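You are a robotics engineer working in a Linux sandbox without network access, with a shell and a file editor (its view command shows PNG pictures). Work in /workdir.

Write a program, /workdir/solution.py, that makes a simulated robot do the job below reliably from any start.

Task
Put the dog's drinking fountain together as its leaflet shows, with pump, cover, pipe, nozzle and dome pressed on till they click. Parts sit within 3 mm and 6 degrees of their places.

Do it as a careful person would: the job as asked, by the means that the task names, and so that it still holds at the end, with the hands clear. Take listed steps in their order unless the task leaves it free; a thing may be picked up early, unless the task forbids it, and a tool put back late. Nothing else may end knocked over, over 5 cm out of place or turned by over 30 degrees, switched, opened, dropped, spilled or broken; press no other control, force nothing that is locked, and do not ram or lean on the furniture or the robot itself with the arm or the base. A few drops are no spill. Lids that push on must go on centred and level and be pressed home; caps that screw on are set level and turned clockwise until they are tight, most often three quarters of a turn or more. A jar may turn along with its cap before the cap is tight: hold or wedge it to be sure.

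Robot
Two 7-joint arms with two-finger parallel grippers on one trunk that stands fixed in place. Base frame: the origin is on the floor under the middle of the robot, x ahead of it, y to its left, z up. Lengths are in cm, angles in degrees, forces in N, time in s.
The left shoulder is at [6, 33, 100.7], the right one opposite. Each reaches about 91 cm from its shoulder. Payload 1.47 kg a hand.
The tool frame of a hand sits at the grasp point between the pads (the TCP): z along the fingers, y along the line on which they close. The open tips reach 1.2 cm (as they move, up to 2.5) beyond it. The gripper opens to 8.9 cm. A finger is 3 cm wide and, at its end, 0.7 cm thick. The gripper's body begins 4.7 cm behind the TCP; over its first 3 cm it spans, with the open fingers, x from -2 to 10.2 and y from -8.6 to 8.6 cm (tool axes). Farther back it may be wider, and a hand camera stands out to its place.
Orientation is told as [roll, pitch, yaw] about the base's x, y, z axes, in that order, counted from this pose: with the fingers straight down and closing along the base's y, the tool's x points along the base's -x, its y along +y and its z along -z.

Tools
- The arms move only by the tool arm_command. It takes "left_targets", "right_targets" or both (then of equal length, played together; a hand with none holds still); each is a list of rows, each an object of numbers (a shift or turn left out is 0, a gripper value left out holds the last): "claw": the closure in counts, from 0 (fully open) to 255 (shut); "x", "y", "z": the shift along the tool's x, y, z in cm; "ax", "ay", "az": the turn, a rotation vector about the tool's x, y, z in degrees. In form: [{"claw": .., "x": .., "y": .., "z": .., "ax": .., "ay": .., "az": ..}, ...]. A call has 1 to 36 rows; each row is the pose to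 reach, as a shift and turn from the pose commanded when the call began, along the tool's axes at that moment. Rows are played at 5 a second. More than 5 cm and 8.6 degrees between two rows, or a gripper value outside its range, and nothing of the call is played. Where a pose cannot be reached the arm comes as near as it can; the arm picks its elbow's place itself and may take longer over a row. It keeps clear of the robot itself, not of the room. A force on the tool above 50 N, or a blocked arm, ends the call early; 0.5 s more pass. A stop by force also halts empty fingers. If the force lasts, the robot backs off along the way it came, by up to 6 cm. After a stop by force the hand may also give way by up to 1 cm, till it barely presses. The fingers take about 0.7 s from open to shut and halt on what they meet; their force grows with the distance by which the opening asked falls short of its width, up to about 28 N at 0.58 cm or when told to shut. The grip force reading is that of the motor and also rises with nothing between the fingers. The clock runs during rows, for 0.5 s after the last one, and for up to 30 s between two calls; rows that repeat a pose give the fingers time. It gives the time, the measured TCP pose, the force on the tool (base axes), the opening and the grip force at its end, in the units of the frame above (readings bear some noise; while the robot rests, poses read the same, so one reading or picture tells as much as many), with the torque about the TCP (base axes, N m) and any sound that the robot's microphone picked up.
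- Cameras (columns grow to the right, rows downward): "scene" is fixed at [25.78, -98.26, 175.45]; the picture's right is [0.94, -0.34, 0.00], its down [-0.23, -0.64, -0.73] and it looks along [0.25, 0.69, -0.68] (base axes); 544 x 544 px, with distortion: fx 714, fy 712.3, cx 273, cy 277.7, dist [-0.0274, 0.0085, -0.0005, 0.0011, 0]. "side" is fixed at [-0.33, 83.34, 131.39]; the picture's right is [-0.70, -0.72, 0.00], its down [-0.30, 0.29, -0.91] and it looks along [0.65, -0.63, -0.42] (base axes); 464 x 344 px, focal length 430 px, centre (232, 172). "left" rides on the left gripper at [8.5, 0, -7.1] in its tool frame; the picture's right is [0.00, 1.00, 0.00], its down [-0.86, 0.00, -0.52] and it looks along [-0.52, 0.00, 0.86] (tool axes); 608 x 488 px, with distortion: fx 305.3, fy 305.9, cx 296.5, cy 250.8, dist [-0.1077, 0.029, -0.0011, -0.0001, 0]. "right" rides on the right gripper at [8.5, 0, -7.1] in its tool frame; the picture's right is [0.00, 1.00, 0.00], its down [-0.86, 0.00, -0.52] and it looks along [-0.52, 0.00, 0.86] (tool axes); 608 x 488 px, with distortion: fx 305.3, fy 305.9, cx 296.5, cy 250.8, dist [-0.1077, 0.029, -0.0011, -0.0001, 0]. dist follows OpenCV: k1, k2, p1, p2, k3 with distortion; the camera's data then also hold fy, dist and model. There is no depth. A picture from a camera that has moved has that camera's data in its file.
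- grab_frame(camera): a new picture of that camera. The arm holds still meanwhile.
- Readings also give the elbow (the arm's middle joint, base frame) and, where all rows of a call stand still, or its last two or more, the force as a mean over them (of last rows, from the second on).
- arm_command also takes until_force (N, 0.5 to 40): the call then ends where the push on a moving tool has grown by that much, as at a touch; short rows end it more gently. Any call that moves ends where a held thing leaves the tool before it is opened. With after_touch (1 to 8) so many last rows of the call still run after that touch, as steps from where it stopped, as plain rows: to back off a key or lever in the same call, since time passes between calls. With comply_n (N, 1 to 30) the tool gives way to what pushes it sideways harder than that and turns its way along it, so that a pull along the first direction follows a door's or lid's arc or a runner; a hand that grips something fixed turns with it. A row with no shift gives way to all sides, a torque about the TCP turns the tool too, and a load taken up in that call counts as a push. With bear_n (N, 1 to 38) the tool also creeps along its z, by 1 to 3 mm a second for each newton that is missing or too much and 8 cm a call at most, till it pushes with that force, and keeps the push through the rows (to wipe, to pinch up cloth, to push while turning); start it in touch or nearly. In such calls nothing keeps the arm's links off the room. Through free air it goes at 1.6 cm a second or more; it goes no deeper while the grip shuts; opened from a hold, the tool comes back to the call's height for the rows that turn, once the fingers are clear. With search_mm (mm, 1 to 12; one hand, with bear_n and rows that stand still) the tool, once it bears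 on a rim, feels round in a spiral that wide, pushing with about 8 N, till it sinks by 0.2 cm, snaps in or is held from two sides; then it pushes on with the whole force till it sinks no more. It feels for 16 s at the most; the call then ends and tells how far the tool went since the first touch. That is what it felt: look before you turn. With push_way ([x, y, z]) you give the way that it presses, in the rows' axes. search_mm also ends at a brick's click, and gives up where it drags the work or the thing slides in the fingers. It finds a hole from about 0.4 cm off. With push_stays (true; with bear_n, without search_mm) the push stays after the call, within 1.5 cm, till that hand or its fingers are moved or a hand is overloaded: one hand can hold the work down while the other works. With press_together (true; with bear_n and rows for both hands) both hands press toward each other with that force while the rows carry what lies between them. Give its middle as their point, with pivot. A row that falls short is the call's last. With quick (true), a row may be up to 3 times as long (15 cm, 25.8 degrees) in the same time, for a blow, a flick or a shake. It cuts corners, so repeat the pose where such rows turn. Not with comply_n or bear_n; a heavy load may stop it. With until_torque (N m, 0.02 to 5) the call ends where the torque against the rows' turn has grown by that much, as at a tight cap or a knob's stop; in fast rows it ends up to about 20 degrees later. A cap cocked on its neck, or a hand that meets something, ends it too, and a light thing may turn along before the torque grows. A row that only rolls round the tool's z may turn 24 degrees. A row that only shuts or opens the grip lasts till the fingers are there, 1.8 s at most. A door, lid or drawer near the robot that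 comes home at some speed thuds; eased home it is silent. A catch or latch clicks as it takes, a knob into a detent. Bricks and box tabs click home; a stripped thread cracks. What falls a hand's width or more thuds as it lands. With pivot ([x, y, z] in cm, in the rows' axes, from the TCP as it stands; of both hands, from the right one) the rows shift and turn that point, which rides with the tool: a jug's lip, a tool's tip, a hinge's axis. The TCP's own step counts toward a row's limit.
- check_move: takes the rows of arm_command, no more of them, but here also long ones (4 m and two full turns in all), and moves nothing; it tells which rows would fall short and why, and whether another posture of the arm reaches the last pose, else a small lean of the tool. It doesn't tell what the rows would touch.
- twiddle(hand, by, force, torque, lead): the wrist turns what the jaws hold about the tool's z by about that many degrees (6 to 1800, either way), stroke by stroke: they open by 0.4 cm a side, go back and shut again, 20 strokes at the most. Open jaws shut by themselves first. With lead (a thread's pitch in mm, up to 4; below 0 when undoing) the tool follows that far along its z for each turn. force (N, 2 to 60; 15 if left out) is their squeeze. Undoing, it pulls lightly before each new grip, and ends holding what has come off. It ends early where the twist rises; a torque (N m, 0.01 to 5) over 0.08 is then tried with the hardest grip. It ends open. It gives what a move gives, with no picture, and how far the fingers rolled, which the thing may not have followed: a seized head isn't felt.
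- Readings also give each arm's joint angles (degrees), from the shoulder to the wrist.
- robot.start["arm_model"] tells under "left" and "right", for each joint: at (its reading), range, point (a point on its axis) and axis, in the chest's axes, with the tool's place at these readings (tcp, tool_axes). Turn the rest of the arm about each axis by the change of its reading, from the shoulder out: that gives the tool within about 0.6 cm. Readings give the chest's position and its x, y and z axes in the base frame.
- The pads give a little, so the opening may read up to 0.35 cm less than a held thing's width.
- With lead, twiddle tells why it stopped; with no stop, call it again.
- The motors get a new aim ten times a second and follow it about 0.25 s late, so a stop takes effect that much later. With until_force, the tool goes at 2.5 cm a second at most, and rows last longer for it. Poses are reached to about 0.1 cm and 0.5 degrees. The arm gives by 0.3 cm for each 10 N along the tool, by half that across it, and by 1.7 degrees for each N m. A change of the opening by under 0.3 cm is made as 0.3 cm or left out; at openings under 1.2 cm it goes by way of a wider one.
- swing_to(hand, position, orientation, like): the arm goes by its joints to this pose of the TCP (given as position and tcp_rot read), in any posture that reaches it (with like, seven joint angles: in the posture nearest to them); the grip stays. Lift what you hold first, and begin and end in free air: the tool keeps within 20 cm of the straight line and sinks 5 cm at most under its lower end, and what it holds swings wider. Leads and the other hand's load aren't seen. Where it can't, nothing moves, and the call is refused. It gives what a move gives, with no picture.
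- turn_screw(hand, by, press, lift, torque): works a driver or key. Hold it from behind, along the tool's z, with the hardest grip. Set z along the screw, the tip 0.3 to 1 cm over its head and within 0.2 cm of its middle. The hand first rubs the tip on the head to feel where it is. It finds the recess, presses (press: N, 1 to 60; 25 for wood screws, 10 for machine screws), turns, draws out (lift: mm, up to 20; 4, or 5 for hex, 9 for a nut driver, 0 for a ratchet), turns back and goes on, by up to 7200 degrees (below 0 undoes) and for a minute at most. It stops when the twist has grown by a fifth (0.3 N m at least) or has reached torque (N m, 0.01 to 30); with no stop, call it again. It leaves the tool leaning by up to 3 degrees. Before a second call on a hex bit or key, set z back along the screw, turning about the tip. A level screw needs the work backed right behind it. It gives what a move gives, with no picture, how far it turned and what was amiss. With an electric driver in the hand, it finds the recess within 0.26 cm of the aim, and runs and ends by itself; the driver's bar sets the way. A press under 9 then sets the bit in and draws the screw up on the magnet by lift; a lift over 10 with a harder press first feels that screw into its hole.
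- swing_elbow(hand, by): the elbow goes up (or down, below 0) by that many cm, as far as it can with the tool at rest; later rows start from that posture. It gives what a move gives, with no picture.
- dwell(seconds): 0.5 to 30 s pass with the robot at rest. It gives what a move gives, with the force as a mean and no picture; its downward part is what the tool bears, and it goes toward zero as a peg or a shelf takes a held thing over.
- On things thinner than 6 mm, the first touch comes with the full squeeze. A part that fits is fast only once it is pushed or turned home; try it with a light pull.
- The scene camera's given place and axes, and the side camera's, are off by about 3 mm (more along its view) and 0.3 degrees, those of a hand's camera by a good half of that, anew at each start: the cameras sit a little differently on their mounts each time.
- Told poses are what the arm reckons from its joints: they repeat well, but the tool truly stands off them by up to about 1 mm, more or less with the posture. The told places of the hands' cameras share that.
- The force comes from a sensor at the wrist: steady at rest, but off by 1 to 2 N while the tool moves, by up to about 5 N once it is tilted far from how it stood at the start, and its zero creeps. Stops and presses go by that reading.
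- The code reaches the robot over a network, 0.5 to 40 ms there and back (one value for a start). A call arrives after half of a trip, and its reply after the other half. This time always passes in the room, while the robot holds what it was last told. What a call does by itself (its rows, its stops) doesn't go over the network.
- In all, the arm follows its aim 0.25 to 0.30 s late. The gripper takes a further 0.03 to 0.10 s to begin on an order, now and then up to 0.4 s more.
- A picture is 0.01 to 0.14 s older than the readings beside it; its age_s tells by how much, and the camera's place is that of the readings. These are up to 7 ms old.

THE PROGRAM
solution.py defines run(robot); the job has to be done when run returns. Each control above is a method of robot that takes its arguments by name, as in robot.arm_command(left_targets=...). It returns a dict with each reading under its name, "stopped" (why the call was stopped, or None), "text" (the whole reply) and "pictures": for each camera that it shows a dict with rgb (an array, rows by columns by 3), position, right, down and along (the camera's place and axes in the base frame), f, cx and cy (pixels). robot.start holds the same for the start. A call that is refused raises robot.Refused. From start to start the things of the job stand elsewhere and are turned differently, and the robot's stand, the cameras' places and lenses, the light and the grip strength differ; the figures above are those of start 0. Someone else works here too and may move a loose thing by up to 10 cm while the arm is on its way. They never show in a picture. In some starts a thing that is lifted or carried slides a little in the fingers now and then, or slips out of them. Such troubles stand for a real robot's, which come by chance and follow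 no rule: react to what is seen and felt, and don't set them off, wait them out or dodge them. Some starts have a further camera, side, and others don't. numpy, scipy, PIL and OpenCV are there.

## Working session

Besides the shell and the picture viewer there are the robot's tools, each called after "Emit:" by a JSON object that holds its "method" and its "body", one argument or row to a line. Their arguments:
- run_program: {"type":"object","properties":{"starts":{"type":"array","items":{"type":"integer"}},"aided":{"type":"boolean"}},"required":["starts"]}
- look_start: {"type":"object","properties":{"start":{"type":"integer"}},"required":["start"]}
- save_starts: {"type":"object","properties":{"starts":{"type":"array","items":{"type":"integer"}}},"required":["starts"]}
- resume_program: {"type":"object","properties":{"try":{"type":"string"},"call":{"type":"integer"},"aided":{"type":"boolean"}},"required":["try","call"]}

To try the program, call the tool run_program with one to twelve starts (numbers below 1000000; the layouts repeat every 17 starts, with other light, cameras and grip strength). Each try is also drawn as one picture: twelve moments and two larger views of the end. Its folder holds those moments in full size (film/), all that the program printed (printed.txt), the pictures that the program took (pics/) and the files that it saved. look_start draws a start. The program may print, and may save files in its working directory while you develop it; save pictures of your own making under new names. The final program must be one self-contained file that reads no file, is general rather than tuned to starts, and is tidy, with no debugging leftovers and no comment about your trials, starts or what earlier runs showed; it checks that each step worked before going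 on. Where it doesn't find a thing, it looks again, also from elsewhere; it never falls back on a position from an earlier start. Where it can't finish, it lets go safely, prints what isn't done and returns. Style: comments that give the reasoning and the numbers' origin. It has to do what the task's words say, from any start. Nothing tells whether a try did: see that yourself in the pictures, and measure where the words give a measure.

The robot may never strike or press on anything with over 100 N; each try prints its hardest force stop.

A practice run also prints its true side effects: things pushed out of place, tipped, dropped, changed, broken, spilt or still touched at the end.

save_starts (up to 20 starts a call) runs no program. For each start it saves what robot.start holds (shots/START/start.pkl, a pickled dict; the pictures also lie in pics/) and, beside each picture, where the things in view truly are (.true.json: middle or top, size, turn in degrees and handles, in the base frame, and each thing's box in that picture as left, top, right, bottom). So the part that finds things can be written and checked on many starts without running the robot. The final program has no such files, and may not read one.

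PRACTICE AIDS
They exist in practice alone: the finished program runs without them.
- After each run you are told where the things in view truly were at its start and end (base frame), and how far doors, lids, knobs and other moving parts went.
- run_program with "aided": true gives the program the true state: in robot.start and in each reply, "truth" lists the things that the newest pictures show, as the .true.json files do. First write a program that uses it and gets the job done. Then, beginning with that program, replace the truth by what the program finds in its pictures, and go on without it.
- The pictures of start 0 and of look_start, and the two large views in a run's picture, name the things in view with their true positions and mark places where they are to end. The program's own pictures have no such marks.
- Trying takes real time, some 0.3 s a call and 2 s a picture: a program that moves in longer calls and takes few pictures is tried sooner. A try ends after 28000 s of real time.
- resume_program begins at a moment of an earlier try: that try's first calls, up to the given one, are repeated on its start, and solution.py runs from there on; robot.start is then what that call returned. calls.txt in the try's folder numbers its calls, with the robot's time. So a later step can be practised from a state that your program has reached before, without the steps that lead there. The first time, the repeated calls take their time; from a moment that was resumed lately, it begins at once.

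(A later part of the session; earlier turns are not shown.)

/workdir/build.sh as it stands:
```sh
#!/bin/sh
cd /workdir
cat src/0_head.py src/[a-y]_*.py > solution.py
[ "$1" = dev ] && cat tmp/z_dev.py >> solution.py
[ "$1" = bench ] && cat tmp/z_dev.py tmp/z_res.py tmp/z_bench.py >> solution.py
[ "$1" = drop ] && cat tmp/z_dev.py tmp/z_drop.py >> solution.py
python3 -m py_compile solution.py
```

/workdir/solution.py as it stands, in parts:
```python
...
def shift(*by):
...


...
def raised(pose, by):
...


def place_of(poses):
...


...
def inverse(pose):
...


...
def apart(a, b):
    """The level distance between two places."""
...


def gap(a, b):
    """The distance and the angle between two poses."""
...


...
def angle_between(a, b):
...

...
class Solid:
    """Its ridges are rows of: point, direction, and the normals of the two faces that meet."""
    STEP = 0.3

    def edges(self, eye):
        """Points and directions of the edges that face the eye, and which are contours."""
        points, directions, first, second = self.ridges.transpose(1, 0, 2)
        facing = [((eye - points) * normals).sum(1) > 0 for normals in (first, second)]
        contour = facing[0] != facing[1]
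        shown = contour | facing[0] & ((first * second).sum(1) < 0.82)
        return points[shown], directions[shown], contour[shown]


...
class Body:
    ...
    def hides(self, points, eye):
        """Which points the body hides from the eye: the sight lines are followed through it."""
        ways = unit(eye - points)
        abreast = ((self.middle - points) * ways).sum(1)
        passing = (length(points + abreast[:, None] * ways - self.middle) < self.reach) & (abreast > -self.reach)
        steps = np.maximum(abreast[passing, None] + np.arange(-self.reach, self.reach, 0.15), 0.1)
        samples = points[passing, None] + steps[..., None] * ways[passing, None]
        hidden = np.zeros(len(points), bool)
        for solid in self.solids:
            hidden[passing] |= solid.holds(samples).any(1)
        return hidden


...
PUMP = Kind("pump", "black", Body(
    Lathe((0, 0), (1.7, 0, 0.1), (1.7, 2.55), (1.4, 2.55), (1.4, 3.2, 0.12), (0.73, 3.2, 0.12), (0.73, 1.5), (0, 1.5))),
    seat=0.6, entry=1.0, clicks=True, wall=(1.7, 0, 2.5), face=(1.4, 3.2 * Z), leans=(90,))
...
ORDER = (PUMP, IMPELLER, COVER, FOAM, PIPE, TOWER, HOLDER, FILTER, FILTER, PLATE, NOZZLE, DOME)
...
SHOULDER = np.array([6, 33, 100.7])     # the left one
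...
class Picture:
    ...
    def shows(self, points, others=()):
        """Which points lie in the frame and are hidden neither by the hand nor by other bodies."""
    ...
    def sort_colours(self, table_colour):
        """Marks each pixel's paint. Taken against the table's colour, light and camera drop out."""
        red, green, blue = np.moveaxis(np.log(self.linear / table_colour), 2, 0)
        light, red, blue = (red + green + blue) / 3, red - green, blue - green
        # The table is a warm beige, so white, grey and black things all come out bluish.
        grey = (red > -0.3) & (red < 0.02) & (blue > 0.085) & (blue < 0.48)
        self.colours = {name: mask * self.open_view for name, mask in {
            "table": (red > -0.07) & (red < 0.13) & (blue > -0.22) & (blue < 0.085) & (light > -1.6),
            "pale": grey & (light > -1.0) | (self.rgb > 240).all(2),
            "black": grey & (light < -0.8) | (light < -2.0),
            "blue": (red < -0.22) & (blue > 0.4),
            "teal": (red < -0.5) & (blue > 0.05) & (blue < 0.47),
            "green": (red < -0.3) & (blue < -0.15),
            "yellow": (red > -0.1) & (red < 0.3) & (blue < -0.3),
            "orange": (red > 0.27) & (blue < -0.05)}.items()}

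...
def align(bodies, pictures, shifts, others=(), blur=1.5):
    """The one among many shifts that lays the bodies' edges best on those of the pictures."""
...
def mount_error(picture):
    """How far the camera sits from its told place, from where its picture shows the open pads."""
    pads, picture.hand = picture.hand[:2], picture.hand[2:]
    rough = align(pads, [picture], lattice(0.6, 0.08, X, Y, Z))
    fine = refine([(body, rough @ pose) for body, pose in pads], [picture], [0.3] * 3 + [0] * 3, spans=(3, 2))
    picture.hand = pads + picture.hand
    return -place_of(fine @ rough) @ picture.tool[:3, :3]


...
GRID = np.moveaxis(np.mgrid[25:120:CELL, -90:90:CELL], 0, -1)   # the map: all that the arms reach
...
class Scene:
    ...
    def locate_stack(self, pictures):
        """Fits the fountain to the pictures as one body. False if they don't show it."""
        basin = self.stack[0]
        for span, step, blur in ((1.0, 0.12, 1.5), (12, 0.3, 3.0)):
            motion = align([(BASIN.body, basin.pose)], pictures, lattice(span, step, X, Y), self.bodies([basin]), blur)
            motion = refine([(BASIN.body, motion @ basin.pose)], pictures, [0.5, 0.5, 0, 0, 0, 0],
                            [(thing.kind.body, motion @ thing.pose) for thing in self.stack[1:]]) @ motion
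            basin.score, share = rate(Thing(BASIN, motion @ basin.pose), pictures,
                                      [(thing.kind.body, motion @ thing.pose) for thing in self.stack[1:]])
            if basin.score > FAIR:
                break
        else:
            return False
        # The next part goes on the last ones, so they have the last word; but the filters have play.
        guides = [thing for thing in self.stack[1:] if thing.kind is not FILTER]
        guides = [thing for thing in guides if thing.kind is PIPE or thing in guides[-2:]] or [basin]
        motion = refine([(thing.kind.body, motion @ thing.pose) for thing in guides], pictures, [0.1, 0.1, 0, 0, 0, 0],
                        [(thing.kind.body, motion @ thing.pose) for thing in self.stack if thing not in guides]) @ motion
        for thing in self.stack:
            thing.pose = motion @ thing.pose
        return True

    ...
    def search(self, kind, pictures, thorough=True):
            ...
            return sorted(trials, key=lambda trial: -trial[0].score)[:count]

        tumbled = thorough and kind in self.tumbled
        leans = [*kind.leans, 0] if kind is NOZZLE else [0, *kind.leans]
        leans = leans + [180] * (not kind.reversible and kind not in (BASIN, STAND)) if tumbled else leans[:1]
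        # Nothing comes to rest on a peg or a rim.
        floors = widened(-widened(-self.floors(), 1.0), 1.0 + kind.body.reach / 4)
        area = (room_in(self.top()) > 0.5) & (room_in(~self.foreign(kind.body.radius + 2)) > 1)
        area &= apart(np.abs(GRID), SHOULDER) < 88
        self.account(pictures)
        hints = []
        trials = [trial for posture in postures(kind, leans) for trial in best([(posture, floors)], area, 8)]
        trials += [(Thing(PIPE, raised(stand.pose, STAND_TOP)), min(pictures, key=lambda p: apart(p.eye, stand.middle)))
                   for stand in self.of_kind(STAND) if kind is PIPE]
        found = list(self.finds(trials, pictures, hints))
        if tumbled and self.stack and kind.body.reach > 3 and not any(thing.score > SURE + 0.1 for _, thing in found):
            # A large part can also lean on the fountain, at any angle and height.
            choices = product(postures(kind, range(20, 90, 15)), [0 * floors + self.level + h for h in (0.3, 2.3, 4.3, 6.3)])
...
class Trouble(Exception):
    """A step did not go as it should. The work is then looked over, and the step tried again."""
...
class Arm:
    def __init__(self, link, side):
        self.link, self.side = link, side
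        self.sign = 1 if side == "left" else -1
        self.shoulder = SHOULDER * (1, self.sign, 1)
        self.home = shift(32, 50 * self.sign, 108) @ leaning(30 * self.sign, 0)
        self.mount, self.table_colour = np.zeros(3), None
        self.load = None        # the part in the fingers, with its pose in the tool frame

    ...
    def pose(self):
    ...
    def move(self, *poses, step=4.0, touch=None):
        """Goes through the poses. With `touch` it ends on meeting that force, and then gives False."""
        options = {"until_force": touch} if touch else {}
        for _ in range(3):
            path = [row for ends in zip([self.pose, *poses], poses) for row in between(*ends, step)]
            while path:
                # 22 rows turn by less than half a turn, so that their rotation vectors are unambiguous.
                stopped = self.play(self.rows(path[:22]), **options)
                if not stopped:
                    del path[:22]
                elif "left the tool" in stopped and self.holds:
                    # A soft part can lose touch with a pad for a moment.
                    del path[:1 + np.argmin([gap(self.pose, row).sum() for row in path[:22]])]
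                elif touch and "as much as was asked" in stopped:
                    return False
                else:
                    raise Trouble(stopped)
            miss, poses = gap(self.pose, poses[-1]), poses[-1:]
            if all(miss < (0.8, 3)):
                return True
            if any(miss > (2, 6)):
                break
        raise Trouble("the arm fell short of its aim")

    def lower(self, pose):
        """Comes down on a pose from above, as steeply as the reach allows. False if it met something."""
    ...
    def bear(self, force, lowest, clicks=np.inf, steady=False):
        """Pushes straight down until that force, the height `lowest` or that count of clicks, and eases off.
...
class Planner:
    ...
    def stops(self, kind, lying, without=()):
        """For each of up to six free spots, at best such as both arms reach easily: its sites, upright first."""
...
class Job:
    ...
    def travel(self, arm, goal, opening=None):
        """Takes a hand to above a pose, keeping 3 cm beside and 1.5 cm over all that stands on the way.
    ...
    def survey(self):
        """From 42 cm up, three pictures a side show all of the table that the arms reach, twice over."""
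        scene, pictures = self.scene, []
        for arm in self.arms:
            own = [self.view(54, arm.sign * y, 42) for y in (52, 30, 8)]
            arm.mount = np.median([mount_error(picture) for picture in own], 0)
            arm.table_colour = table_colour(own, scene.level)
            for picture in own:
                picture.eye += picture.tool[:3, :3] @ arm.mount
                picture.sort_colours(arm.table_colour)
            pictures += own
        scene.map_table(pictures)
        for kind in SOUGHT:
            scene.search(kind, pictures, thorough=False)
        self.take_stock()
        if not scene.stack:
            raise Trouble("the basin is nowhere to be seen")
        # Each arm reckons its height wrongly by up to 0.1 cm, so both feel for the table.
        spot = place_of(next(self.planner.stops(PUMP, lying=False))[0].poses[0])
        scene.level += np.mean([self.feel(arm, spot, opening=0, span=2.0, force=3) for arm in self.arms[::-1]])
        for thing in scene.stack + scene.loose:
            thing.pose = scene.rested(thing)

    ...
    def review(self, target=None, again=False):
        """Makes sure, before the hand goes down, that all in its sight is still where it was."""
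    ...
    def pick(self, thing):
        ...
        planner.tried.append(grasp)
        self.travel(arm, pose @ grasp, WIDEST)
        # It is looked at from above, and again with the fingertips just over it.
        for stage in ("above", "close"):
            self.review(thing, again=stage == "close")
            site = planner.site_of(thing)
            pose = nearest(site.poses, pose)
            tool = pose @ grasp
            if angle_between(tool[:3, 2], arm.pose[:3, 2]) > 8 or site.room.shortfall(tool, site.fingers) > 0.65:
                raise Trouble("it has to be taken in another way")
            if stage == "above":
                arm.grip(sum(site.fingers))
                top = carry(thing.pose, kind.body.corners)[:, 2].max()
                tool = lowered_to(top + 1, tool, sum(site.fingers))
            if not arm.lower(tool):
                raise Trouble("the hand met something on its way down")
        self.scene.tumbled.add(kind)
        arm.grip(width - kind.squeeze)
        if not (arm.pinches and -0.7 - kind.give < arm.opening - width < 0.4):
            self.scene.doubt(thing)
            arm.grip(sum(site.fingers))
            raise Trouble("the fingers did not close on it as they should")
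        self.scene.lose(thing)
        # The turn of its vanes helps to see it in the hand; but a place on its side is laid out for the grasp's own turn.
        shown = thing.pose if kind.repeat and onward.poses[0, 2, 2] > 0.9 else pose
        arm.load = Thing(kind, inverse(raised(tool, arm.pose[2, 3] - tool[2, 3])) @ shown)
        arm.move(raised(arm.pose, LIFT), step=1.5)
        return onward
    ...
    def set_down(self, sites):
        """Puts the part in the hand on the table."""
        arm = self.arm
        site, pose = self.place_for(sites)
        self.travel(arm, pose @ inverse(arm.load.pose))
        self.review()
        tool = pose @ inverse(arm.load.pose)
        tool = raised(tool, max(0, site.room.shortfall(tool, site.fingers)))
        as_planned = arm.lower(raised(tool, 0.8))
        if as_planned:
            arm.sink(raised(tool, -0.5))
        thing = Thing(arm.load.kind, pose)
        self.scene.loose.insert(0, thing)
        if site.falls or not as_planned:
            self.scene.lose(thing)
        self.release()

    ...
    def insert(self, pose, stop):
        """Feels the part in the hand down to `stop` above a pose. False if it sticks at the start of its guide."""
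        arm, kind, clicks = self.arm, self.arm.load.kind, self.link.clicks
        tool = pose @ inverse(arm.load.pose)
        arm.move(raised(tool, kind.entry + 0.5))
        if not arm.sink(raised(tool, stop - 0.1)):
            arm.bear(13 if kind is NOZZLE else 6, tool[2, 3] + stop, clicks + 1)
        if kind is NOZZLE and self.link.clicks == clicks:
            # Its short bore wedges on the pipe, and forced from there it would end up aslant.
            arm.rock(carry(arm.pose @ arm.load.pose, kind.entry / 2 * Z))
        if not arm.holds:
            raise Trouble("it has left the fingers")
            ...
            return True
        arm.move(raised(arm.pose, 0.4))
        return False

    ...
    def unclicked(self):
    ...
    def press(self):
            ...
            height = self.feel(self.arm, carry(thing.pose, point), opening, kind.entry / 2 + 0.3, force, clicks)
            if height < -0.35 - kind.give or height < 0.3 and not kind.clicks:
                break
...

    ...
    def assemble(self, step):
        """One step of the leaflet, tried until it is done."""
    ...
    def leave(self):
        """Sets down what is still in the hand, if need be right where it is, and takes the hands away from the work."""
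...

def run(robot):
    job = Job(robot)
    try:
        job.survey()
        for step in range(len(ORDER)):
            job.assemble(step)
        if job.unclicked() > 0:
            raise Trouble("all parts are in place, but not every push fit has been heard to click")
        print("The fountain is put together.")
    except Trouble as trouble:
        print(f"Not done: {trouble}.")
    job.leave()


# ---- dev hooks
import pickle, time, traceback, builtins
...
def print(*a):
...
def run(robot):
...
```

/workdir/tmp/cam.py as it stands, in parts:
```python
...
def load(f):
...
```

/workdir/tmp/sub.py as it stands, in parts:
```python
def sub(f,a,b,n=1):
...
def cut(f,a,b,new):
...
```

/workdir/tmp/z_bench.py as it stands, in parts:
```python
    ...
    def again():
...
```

```bash
cd /workdir; ls runs | tail -14; grep -n -i "impeller" runs/028_start145/log.txt | head -60; cat tmp/sub.py; cat tmp/t42.py
```

```text
027_start143
027_start144
028_start133
028_start135
028_start141
028_start143
028_start145
028_start146
028_start147
028_start148
028_start149
028_start150
028_start151
028_start152
1:The drops: ['holder', 'impeller', 'dome', 'plate']
21:  search impeller: none cpu4
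23:  search impeller: 0.65 [56.05 42.19 75.25] lean0 e[-0.05  0.19 -0.05] a0.0
66:ROUTE impeller left [56.52 42.23 78.01] tilt10 az4 -> seat
68:  confirm impeller True 0.77 [56.07 42.14 75.28] lean0 e[-0.03  0.14 -0.02] a0.0
71:  confirm impeller True 0.73 [56.01 42.14 75.28] lean0 e[-0.09  0.14 -0.02] a0.0
74:  DROPPED impeller at [59.46 27.91 83.5 ]
75:The impeller: slipped (test).
80:  search impeller: 0.87 [63.58 51.22 75.28] lean180 e[-0.02  0.22 -0.02] a0.0 cpu7
81:ROUTE impeller left [62.36 50.91 76.97] tilt60 az15 -> [50.75 -3.75 75.13] cpu11
83:  confirm impeller True 1.16 [63.59 51.16 75.28] lean180 e[-0.01  0.16 -0.02] a0.0 cpu5
86:  confirm impeller True 1.06 [63.61 51.14 75.28] lean180 e[ 0.01  0.14 -0.02] a0.0
92:The impeller: the arm fell short of its aim.
100:  confirm impeller True 0.78 [ 49.96 -10.78  75.28] lean180 e[-0.04 -0.08 -0.02] a0.0 cpu5
102:ROUTE impeller left [49.05 -9.92 76.97] tilt60 az-43 -> [50.75 -3.75 75.13] cpu13
104:  confirm impeller True 1.08 [ 50.05 -10.5   75.28] lean180 e[ 0.05  0.2  -0.02] a0.0 cpu6
107:  confirm impeller True 1.01 [ 50.04 -10.47  75.28] lean180 e[ 0.04  0.23 -0.02] a0.0
113:The impeller: the arm fell short of its aim.
120:  confirm impeller True 0.80 [ 50.05 -10.99  75.28] lean180 ? cpu5
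123:ROUTE impeller left [ 49.17 -10.1   76.97] tilt60 az-46 -> [50.75 -3.75 75.13] cpu12
125:  confirm impeller True 1.04 [ 50.2  -10.59  75.28] lean180 ? cpu5
128:  confirm impeller True 1.00 [ 50.22 -10.66  75.28] lean180 ?
134:The impeller: the arm fell short of its aim.
141:  confirm impeller True 0.90 [ 49.85 -10.72  75.28] lean180 ? cpu5
143:ROUTE impeller left [49.03 -9.77 76.97] tilt60 az-49 -> [50.75 -3.75 75.13] cpu13
145:  confirm impeller True 1.13 [ 49.94 -10.44  75.28] lean180 ? cpu4
148:  confirm impeller True 1.08 [ 49.94 -10.4   75.28] lean180 ?
153:The impeller: there is no way to put it down as it is held.
164:ROUTE impeller left [58.1   9.67 76.71] tilt0 az-120 -> [ 49.92 -19.88  75.13] cpu7
166:  confirm impeller True 0.73 [58.78 10.   75.02] lean77 e[0.08 0.2  0.02] a96.4 cpu3
167:The impeller: it has to be taken in another way.
168:Not done: the impeller could not be fitted.
def sub(f,a,b,n=1):
    f=f if '/' in f else __import__('glob').glob(f'/workdir/src/{f}_*.py')[0]
    s=open(f).read(); assert s.count(a)>=1,(f,a); assert n==0 or s.count(a)==1,('many',f,a); open(f,'w').write(s.replace(a,b))
def cut(f,a,b,new):
    "replace from a up to (not including) b"
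    f=f if '/' in f else __import__('glob').glob(f'/workdir/src/{f}_*.py')[0]
    s=open(f).read(); i=s.index(a); j=s.index(b,i) if b else len(s); open(f,'w').write(s[:i]+new+s[j:])
from dev import *
class L: readings={}
def setup(run,n):
    get=replay(run); p,sc,load,T=get(n); sc.map_table([get(k)[0] for k in range(1,7)])
    for th in sc.stack+sc.loose: sc.bare |= room_in(~cover(carry(th.pose, th.kind.body.corners))) < 1
    arms=[Arm(L,s) for s in ('left','right')]
    return get,p,sc,load,arms,Planner(arms,sc)
if __name__=='__main__':
  for run,n in (('022_start50',50),('022_start50',56),('022_start50',62)):
    get,p,sc,load,arms,pl=setup(run,n)
    arm=arms[get.L[n-1]['side']=='right']
    site,pose=pl.placing(arm,load.pose,[pl.seat(load.kind)])
    def sf(tool,site):
        skin,m=hand_skin(*site.fingers); P=carry(tool,skin); s=site.room.heights[cells(P)]+m-P[:,2]; k=s.argmax()
        return round(s[k],2),skin[k],P[k]-place_of(sc.stack[0].pose),site.room.heights[cells(P[k])]
    print('before',sf(pose@inverse(load.pose),site))
    l2=hold_in(p,load); p.add_to_hand(l2.kind.body,p.tool@l2.pose); sc.locate_stack([p]); site=pl.seat(load.kind); pose=nearest(site.poses,pose)
    print('after',sf(pose@inverse(l2.pose),site), inverse(l2.pose)[:3,3])
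```

```bash
cd /workdir; grep -n -B12 -A12 "met something on its way down" runs/028_start148/log.txt | cut -c1-220 | head -90
```

```text
385-  stack True 0.70 [70.86 -4.56 77.11] e[-0.04 -0.06  0.01] a0.0 top e[-0.14 -0.06 -0.01] a0.0
386-  UNWIND right [-33. -32.  -0. 128.  -0.  84.  -4.]
387- pic72 left t837 [58.1  18.9  98.72] tilt39 az-0 w8.8
388- pic73 left t839 [58.96 18.97 92.83] tilt39 az0 w8.8
389-  search nozzle: 0.59 [76.78 19.88 75.28] lean90 e[-0.12 -0.02 -0.02] a91.2
390-ROUTE nozzle left [76.09 19.05 77.11] tilt42 az89 -> seat cpu7
391- pic74 left t851 [76.19 19.11 88.02] tilt42 az89 w8.8
392-  confirm nozzle True 0.78 [76.86 19.76 75.28] lean90 e[-0.04 -0.14 -0.02] a90.4
393-   lower free=True off[0.02 0.04 0.  ] q[ 32.  60. -17.  64. -34.  56. 125.]
394- pic75 left t857 [76.17 18.98 80.09] tilt43 az89 w4.09
395-  confirm nozzle True 0.79 [76.85 19.76 75.28] lean90 e[-0.05 -0.14 -0.02] a90.1
396-   lower free=False off[ 0.01 -0.12  0.24] q[ 32.  62. -17.  64. -34.  54. 126.]
397:The nozzle: the hand met something on its way down.
398- pic76 right t871 [62.73 -4.65 98.39] tilt39 az-0 w8.8
399-  stack True 0.68 [70.91 -4.53 77.11] e[ 0.01 -0.03  0.01] a0.0 top e[-0.09 -0.03 -0.01] a0.0
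400- pic77 left t883 [68.02 18.76 98.43] tilt39 az0 w8.87
401-ROUTE nozzle left [76.15 18.94 77.11] tilt42 az88 -> seat cpu8
402- pic78 left t894 [76.08 19.01 87.8 ] tilt42 az88 w8.87
403-  confirm nozzle True 0.86 [76.84 19.82 75.28] lean90 e[-0.06 -0.08 -0.02] a90.8
404-   lower free=True off[ 0.   -0.06  0.02] q[ 46.  67. -43.  66.  -5.  52. 112.]
405- pic79 left t900 [76.14 18.94 80.11] tilt42 az89 w4.09
406-  confirm nozzle True 0.83 [76.82 19.75 75.28] lean90 e[-0.08 -0.15 -0.02] a89.7
407-   lower free=False off[-0.03  0.01  0.24] q[ 46.  69. -42.  66.  -4.  49. 113.]
408:The nozzle: the hand met something on its way down.
409- pic80 right t914 [62.77 -4.71 98.28] tilt39 az-0 w8.8
410-  stack True 0.69 [70.89 -4.55 77.11] e[-0.01 -0.05  0.01] a0.0 top e[-0.11 -0.05 -0.01] a0.0
411- pic81 left t927 [67.92 18.96 98.27] tilt39 az-0 w8.8
412-ROUTE nozzle left [76.44 19.9  76.8 ] tilt15 az-104 -> [48.4   9.   75.29] cpu11
413-  UNWIND left [-34. -33.   0. 128.   0.  84.  -3.]
414- pic82 left t950 [76.31 19.64 87.57] tilt15 az-104 w8.8
415-  confirm nozzle True 0.69 [76.94 19.94 75.28] lean90 e[ 0.04  0.04 -0.02] a89.9
416-   lower free=True off[-0.   -0.03  0.03] q[ -1.  51.  16.  76. -16.  41. -86.]
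417- pic83 left t956 [76.55 20.05 79.9 ] tilt15 az-104 w4.12
418-  confirm nozzle True 0.73 [76.91 19.94 75.28] lean90 e[ 0.01  0.04 -0.02] a90.5
419-   lower free=False off[0.05 0.06 0.13] q[ -0.  54.  15.  76. -17.  37. -84.]
420:The nozzle: the hand met something on its way down.
421- pic84 right t970 [62.62 -4.6  98.21] tilt39 az0 w8.8
422-  stack True 0.68 [70.93 -4.54 77.11] e[ 0.03 -0.04  0.01] a0.0 top e[-0.07 -0.04 -0.01] a0.0
423- pic85 left t982 [68.5  20.16 98.47] tilt39 az-0 w8.83
424-ROUTE nozzle left [76.45 20.2  77.19] tilt15 az-103 -> [48.4   9.   75.29] cpu9
425- pic86 left t994 [76.42 20.14 87.69] tilt15 az-104 w8.83
426-  confirm nozzle True 0.67 [76.94 19.91 75.28] lean90 e[ 0.04  0.01 -0.02] a89.9
427-   lower free=True off[ 0.01  0.02 -0.04] q[-16.  58.  41.  74. -44.  47. -72.]
428- pic87 left t1000 [76.5  20.2  79.83] tilt15 az-104 w4.03
429-  confirm nozzle True 0.73 [76.96 19.91 75.28] lean90 e[ 0.06  0.01 -0.02] a90.6
430-   lower free=True off[-0.01 -0.01 -0.  ] q[-15.  60.  39.  74. -45.  45. -71.]
431-   grip 1.8 -> 2.6 21.7N F[ 0.   0.1 -1.1]
432- pic88 left t1010 [49.87  8.92 85.08] tilt0 az0 w2.6
```

```bash
cd /workdir; cat tmp/t70.py; ls runs/028_start148/pics | sed -n 145,170p; sed -n 88,94p runs/028_start145/log.txt | cut -c1-420
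```

```text
from dev import *
run=sys.argv[1]; get=replay(run); ims=[]
for n in map(int,sys.argv[2:]):
    p,sc,load,T=get(n)
    ims.append(draw(p,[],1,gamma=0.75))
    cv2.putText(ims[-1],str(n),(5,20),0,.7,(0,255,255),2)
mont(ims,2,'tmp/o.png')
536_left.json
536_left.png
539_left.json
539_left.png
550_right.json
550_right.png
557_left.json
557_left.png
559_left.json
559_left.png
562_left.json
562_left.png
565_left.json
565_left.png
570_right.json
570_right.png
576_left.json
576_left.png
579_left.json
579_left.png
582_left.json
582_left.png
587_right.json
587_right.png
592_left.json
592_left.png
   grip 1.4 -> 2.15 27.1N F[-0.4  1.5  0.4]
 pic19 left t256 [50.78 -4.16 84.82] tilt30 az-90 w2.15
  hold 0.63 d[-0.12 -0.03 -0.09] r[-0.19 28.34 -0.35] e[ 0.11 -0.01 -0.49] a91.1
  !! MOVE left 4 from [50.78 -4.16 84.82] tilt30 az-90 [-114.4  -51.9  149.7   66.6    1.4   86.6  -49.1] to [50.71 -4.67 80.29] tilt58 az-91 at [48.78 -1.9  81.58] tilt59 az-90 [-119.8  -83.9  148.1   21.2   -8.8  121.2  -48.9] t: 260.3 | left hand out of reach, approached as far as the arm can: row 7 (row 7: the arm is stretched; short by 3.6 cm and 0.0 degrees) | left joints allow a turn about the tool's z of: [13
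The impeller: the arm fell short of its aim.
 pic20 left t265 [ 50.44 -11.04  85.59] tilt32 az-45 w2.15
  hold 0.00 d[ 0.03 -0.    0.02] r[ 0. -0.  0.] e[ 0.44 -0.3  -0.18] a28.1
```

```bash
cd /workdir; python3 tmp/t70.py 028_start148 73 75 83 87
```

```text
(no output)
```

View /workdir/tmp/o.png

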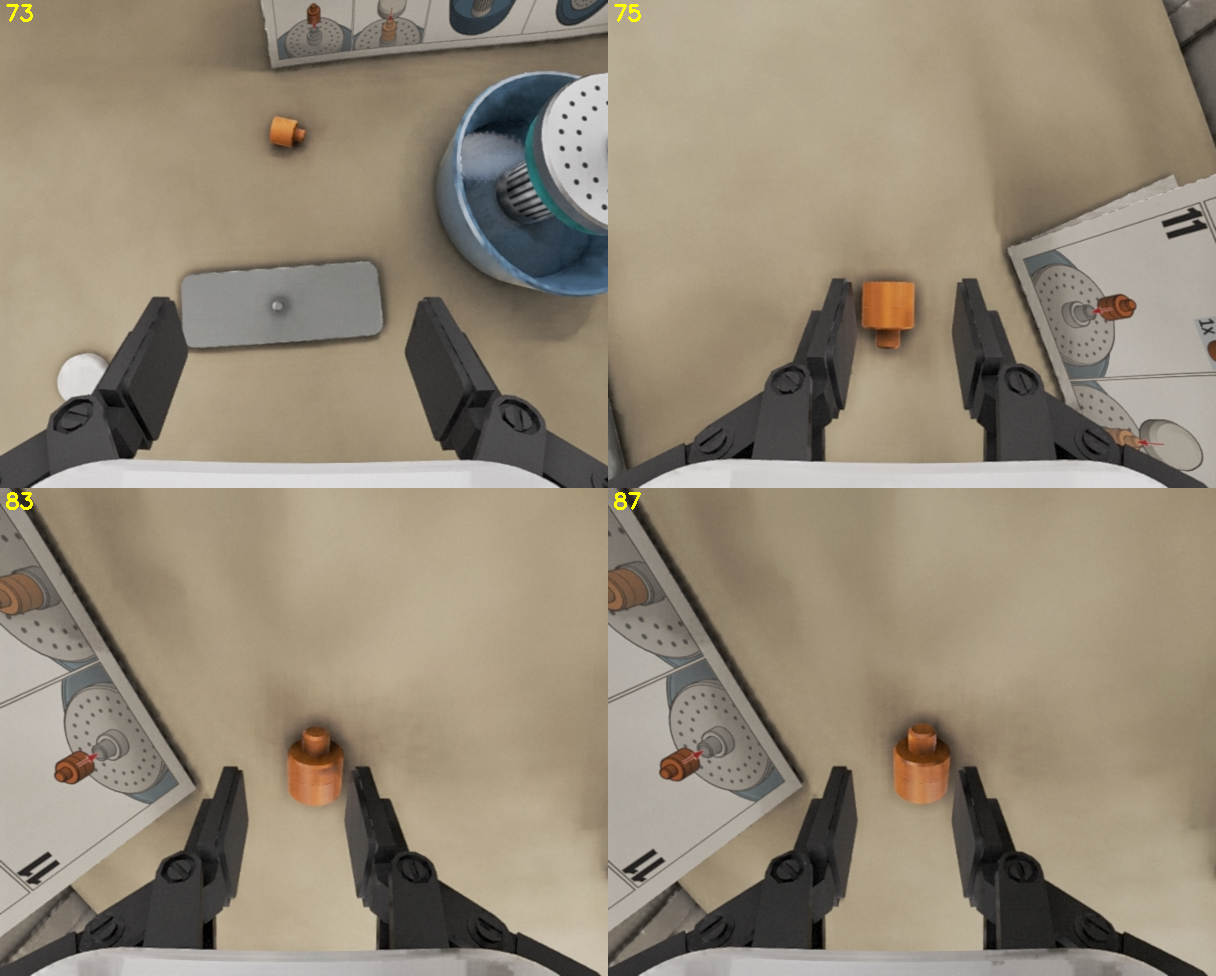

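```bash
cd /workdir; cp -r src tmp/src_ctx11a; cat > src/0_head.py <<'EOF'
"""Puts the dog's drinking fountain together as its leaflet shows.

The parts are known by their shapes and paints, and are found by fitting those shapes to the edges in the hand
cameras' pictures. For each step of the leaflet, a planner chooses an arm and a grasp that suit both the place where
the part lies and its seat; if there is none, the part is set down on the way and taken anew. Over the fountain, one
picture shows both the part in the fingers and its seat, so that the errors of arm and camera drop out. The part is
felt down its guide, let go, and pressed home with the fingertips: a push fit has to be heard to click, and any other
part has to be felt at its right height. Whatever does not go as it should raises Trouble, upon which the work is
looked over and the step is tried again.

The sections build on each other: poses, solids, the parts, the hand, pictures, the scene, the arm, planning, the job.
"""
EOF
cat > tmp/ed.py <<'EOF'
from sub import *
# behaviour
sub('g','''            if not arm.lower(tool):
                raise Trouble("the hand met something on its way down")
''','''            if not arm.lower(tool):
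                if arm.pose[2, 3] - tool[2, 3] > 0.3:
                    raise Trouble("the hand met something on its way down")
                # So near the grasp it is what the part rests on. The tips come 0.1 cm forward as they close.
                arm.move(raised(arm.pose, 0.15))
''')
sub('g','''        self.travel(arm, pose @ inverse(arm.load.pose))
        self.review()
        tool = pose @ inverse(arm.load.pose)
        tool = raised(''','''        tool = pose @ inverse(arm.load.pose)
        self.travel(arm, tool)
        self.review()
        if not site.slack:
            # It has to be set on its end truly, whereas on its side it settles by itself.
            tool = pose @ inverse(arm.load.pose)
        tool = raised(''')
cut('g','def run(robot):',None,'''def run(robot):
    job = Job(robot)
    try:
        job.survey()
        for step in range(len(ORDER)):
            job.assemble(step)
        if job.unclicked() > 0:
            raise Trouble("not every push fit has been heard to click")
        print("The fountain is put together.")
    except Trouble as trouble:
        left = ", ".join(kind.name for kind in ORDER[len(job.scene.stack[1:]):])
        print(f"Not done: {trouble}. Still to be put on: {left or 'nothing'}.")
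    finally:
        job.leave()
''')
sub('g','''        spot = place_of(next(self.planner.stops(PUMP, lying=False))[0].poses[0])
''','''        sites = next(self.planner.stops(PUMP, lying=False), None)
        if sites is None:
            raise Trouble("no free spot is to be seen on the table")
        spot = place_of(sites[0].poses[0])
''')
# comments
sub('a','''    STEP = 0.3
''','''    STEP = 0.3      # between its points: about 4 pixels when seen from 25 cm
''')
sub('a','''        contour = facing[0] != facing[1]
''','''        contour = facing[0] != facing[1]
        # A crease shows where its faces are at least 35 degrees apart.
''')
sub('a','''        steps = np.maximum(abreast''','''        # The steps are half as long as the walls are thick.
        steps = np.maximum(abreast''')
sub('c','''        # The table is a warm beige, so white, grey and black things all come out bluish.
''','''        # The table is a warm beige, so white, grey and black things all come out bluish.
        # The limits are logarithms of ratios, and take in each paint from its lit to its shaded side.
''')
sub('c','''    rough = align(pads,''','''    # The mount is true to about 0.2 cm; three times that is searched.
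    rough = align(pads,''')
sub('d','''        for span, step, blur in ((1.0''','''        # First where it was, then as far round that as someone may have moved it.
        for span, step, blur in ((1.0''')
sub('d','''        area &= apart(np.abs(GRID), SHOULDER) < 88
''','''        area &= apart(np.abs(GRID), SHOULDER) < 88      # the arms' 91 cm of reach, down on the table
''')
sub('e','''            miss, poses = gap(''','''            # A small miss is the arm's give, a fair one is made up for, and a large one means that it can't get there.
            miss, poses = gap(''')
sub('e','''        self.home = shift(32''','''        # Parked, the hand is out to the side and short of the table, clear of the other arm's work.
        self.home = shift(32''')
sub('g','''            if angle_between(tool[:3, 2], arm.pose[:3, 2]) > 8''','''            # Seen from nearer, it may lie so differently that the grasp no longer suits it.
            if angle_between(tool[:3, 2], arm.pose[:3, 2]) > 8''')
sub('g','''        if not (arm.pinches and''','''        # The pads and the part give, so the opening reads less than the width, but hardly more.
        if not (arm.pinches and''')
sub('g','''            arm.bear(13 if''','''            # Enough to slide down a chamfer, and too little to force a part that is aslant. The nozzle is the snuggest.
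            arm.bear(13 if''')
sub('g','''            if height < -0.35 - kind.give or''','''            # Parts have to sit within 0.3 cm. Well under its height, the fingertips have found nothing there.
            if height < -0.35 - kind.give or''')
EOF
(cd tmp; python3 ed.py); ./build.sh; awk 'length>125' src/*.py; head -30 solution.py; wc solution.py; grep -n -i -E "start[0-9 ]|trial[s ]* |debug|truth|open\(|pickle|TODO" solution.py | head -40
```

```text
"""Puts the dog's drinking fountain together as its leaflet shows.

The parts are known by their shapes and paints, and are found by fitting those shapes to the edges in the hand
cameras' pictures. For each step of the leaflet, a planner chooses an arm and a grasp that suit both the place where
the part lies and its seat; if there is none, the part is set down on the way and taken anew. Over the fountain, one
picture shows both the part in the fingers and its seat, so that the errors of arm and camera drop out. The part is
felt down its guide, let go, and pressed home with the fingertips: a push fit has to be heard to click, and any other
part has to be felt at its right height. Whatever does not go as it should raises Trouble, upon which the work is
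looked over and the step is tried again.

The sections build on each other: poses, solids, the parts, the hand, pictures, the scene, the arm, planning, the job.
"""
from contextlib import suppress
from dataclasses import dataclass
from functools import cache
from itertools import product

import cv2
import numpy as np
from scipy import ndimage
from scipy.spatial.transform import Rotation

# ---------------------------------------------------------------------------------------------
# Poses are 4 x 4 matrices in the base frame; lengths are in cm and angles in degrees.
# ---------------------------------------------------------------------------------------------

X, Y, Z = np.eye(3)


def shift(*by):
  1963  13186 104532 solution.py
723:    trials = [kept]
741:        trials += [crept] * int(gap(crept.pose, kept.pose)[1] > 2)
742:    best = max((thing for thing in trials if thing is kept or thing.score > FAIR - 0.05), key=lambda thing: thing.score)
765:    trials = []
781:    # Then by edges. An outline says less of a small thing, so more of its trials go on.
919:        kind, first, trials = thing.kind, thing.pose, []
1020:            trials = [(guess, picture) for posture, floors in choices for picture in pictures
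1034:        trials = [trial for posture in postures(kind, leans) for trial in best([(posture, floors)], area, 8)]
1035:        trials += [(Thing(PIPE, raised(stand.pose, STAND_TOP)), min(pictures, key=lambda p: apart(p.eye, stand.middle)))
1041:            trials = best(choices, area & (apart(GRID, self.stack[0].middle) < 17), 12)
1256:        start = aim = self.pose
1848:        """Feels the part in the hand down to `stop` above a pose. False if it sticks at the start of its guide."""
```

```bash
cd /workdir; sed -i 's/so more of its trials go on/so more of its poses go on/; s/\btrials\b/options/g; s/\btrial\b/option/g' src/d_scene.py; ./build.sh; awk 'length>125' src/*.py; grep -n "option" src/d_scene.py; rm -rf tmp/src_ctx11b; cp -r src tmp/src_ctx11b; cp solution.py tmp/solution_11b.py; timeout 500 python3 tmp/t84.py 2>&1 | tail -8
```

```text
99:    options = [kept]
107:            options.append(Thing(load.kind, slid, rate(Thing(load.kind, slid), [picture])[0] - 0.05))
117:        options += [crept] * int(gap(crept.pose, kept.pose)[1] > 2)
118:    best = max((thing for thing in options if thing is kept or thing.score > FAIR - 0.05), key=lambda thing: thing.score)
141:    options = []
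155:                options.append((fit.max(), pose, shifts[fit > fit.max() - 0.15]))
158:    for _, pose, shifts in sorted(options, key=lambda option: -option[0])[:int(patience * (4 + 500 / body.reach ** 2))]:
295:        kind, first, options = thing.kind, thing.pose, []
305:            options.append(((score or 0) - self.misfit(thing, picture) - 0.15 * unusual, score, thing.pose))
306:        _, score, pose = max(options, key=lambda option: option[0])
379:    def finds(self, options, pictures, hints):
384:        for guess, picture in options:
396:            options = [(guess, picture) for posture, floors in choices for picture in pictures
399:            return sorted(options, key=lambda option: -option[0].score)[:count]
410:        options = [option for posture in postures(kind, leans) for option in best([(posture, floors)], area, 8)]
411:        options += [(Thing(PIPE, raised(stand.pose, STAND_TOP)), min(pictures, key=lambda p: apart(p.eye, stand.middle)))
413:        found = list(self.finds(options, pictures, hints))
417:            options = best(choices, area & (apart(GRID, self.stack[0].middle) < 17), 12)
418:            for guess, _ in options:
420:            found += self.finds(options, pictures, hints)
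026_start121 66 True -18.6 [0.1  0.12 0.02] 1.7
025_start105 38 True -0.5 [-0.01  0.02  0.02] 1.1
025_start105 39 True -0.5 [-0.01  0.    0.02] 2.1
025_start112 38 True 2.0 [ 0.06  0.06 -0.05] 1.3
025_start112 39 True 2.0 [ 0.06  0.04 -0.05] 2.4
025_start110 73 True -2.0 [0.07 0.01 0.16] 0.7
025_start110 74 True -1.5 [0.11 0.03 0.16] 1.4
basin (np.float64(0.69), np.float64(0.16)); filter holder (np.float64(0.59), np.float64(0.03)); steel plate (np.float64(0.68), np.float64(0.06)); peg stand (np.float64(0.55), np.float64(0.11)); charcoal filter (np.float64(0.77), np.float64(0.13)); charcoal filter (np.float64(0.7), np.float64(0.11)); slotted tower (np.float64(0.62), np.float64(0.1)); riser pipe None; foam sleeve (np.float64(0.63), np.float64(0.12)); dome (np.float64(0.83), np.float64(0.01)); pump cover (np.float64(0.52), np.float64(0.05)); nozzle (np.float64(0.59), np.float64(0.04)); pump (np.float64(0.64), np.float64(0.01)); impeller None; 38.1565797328949
```

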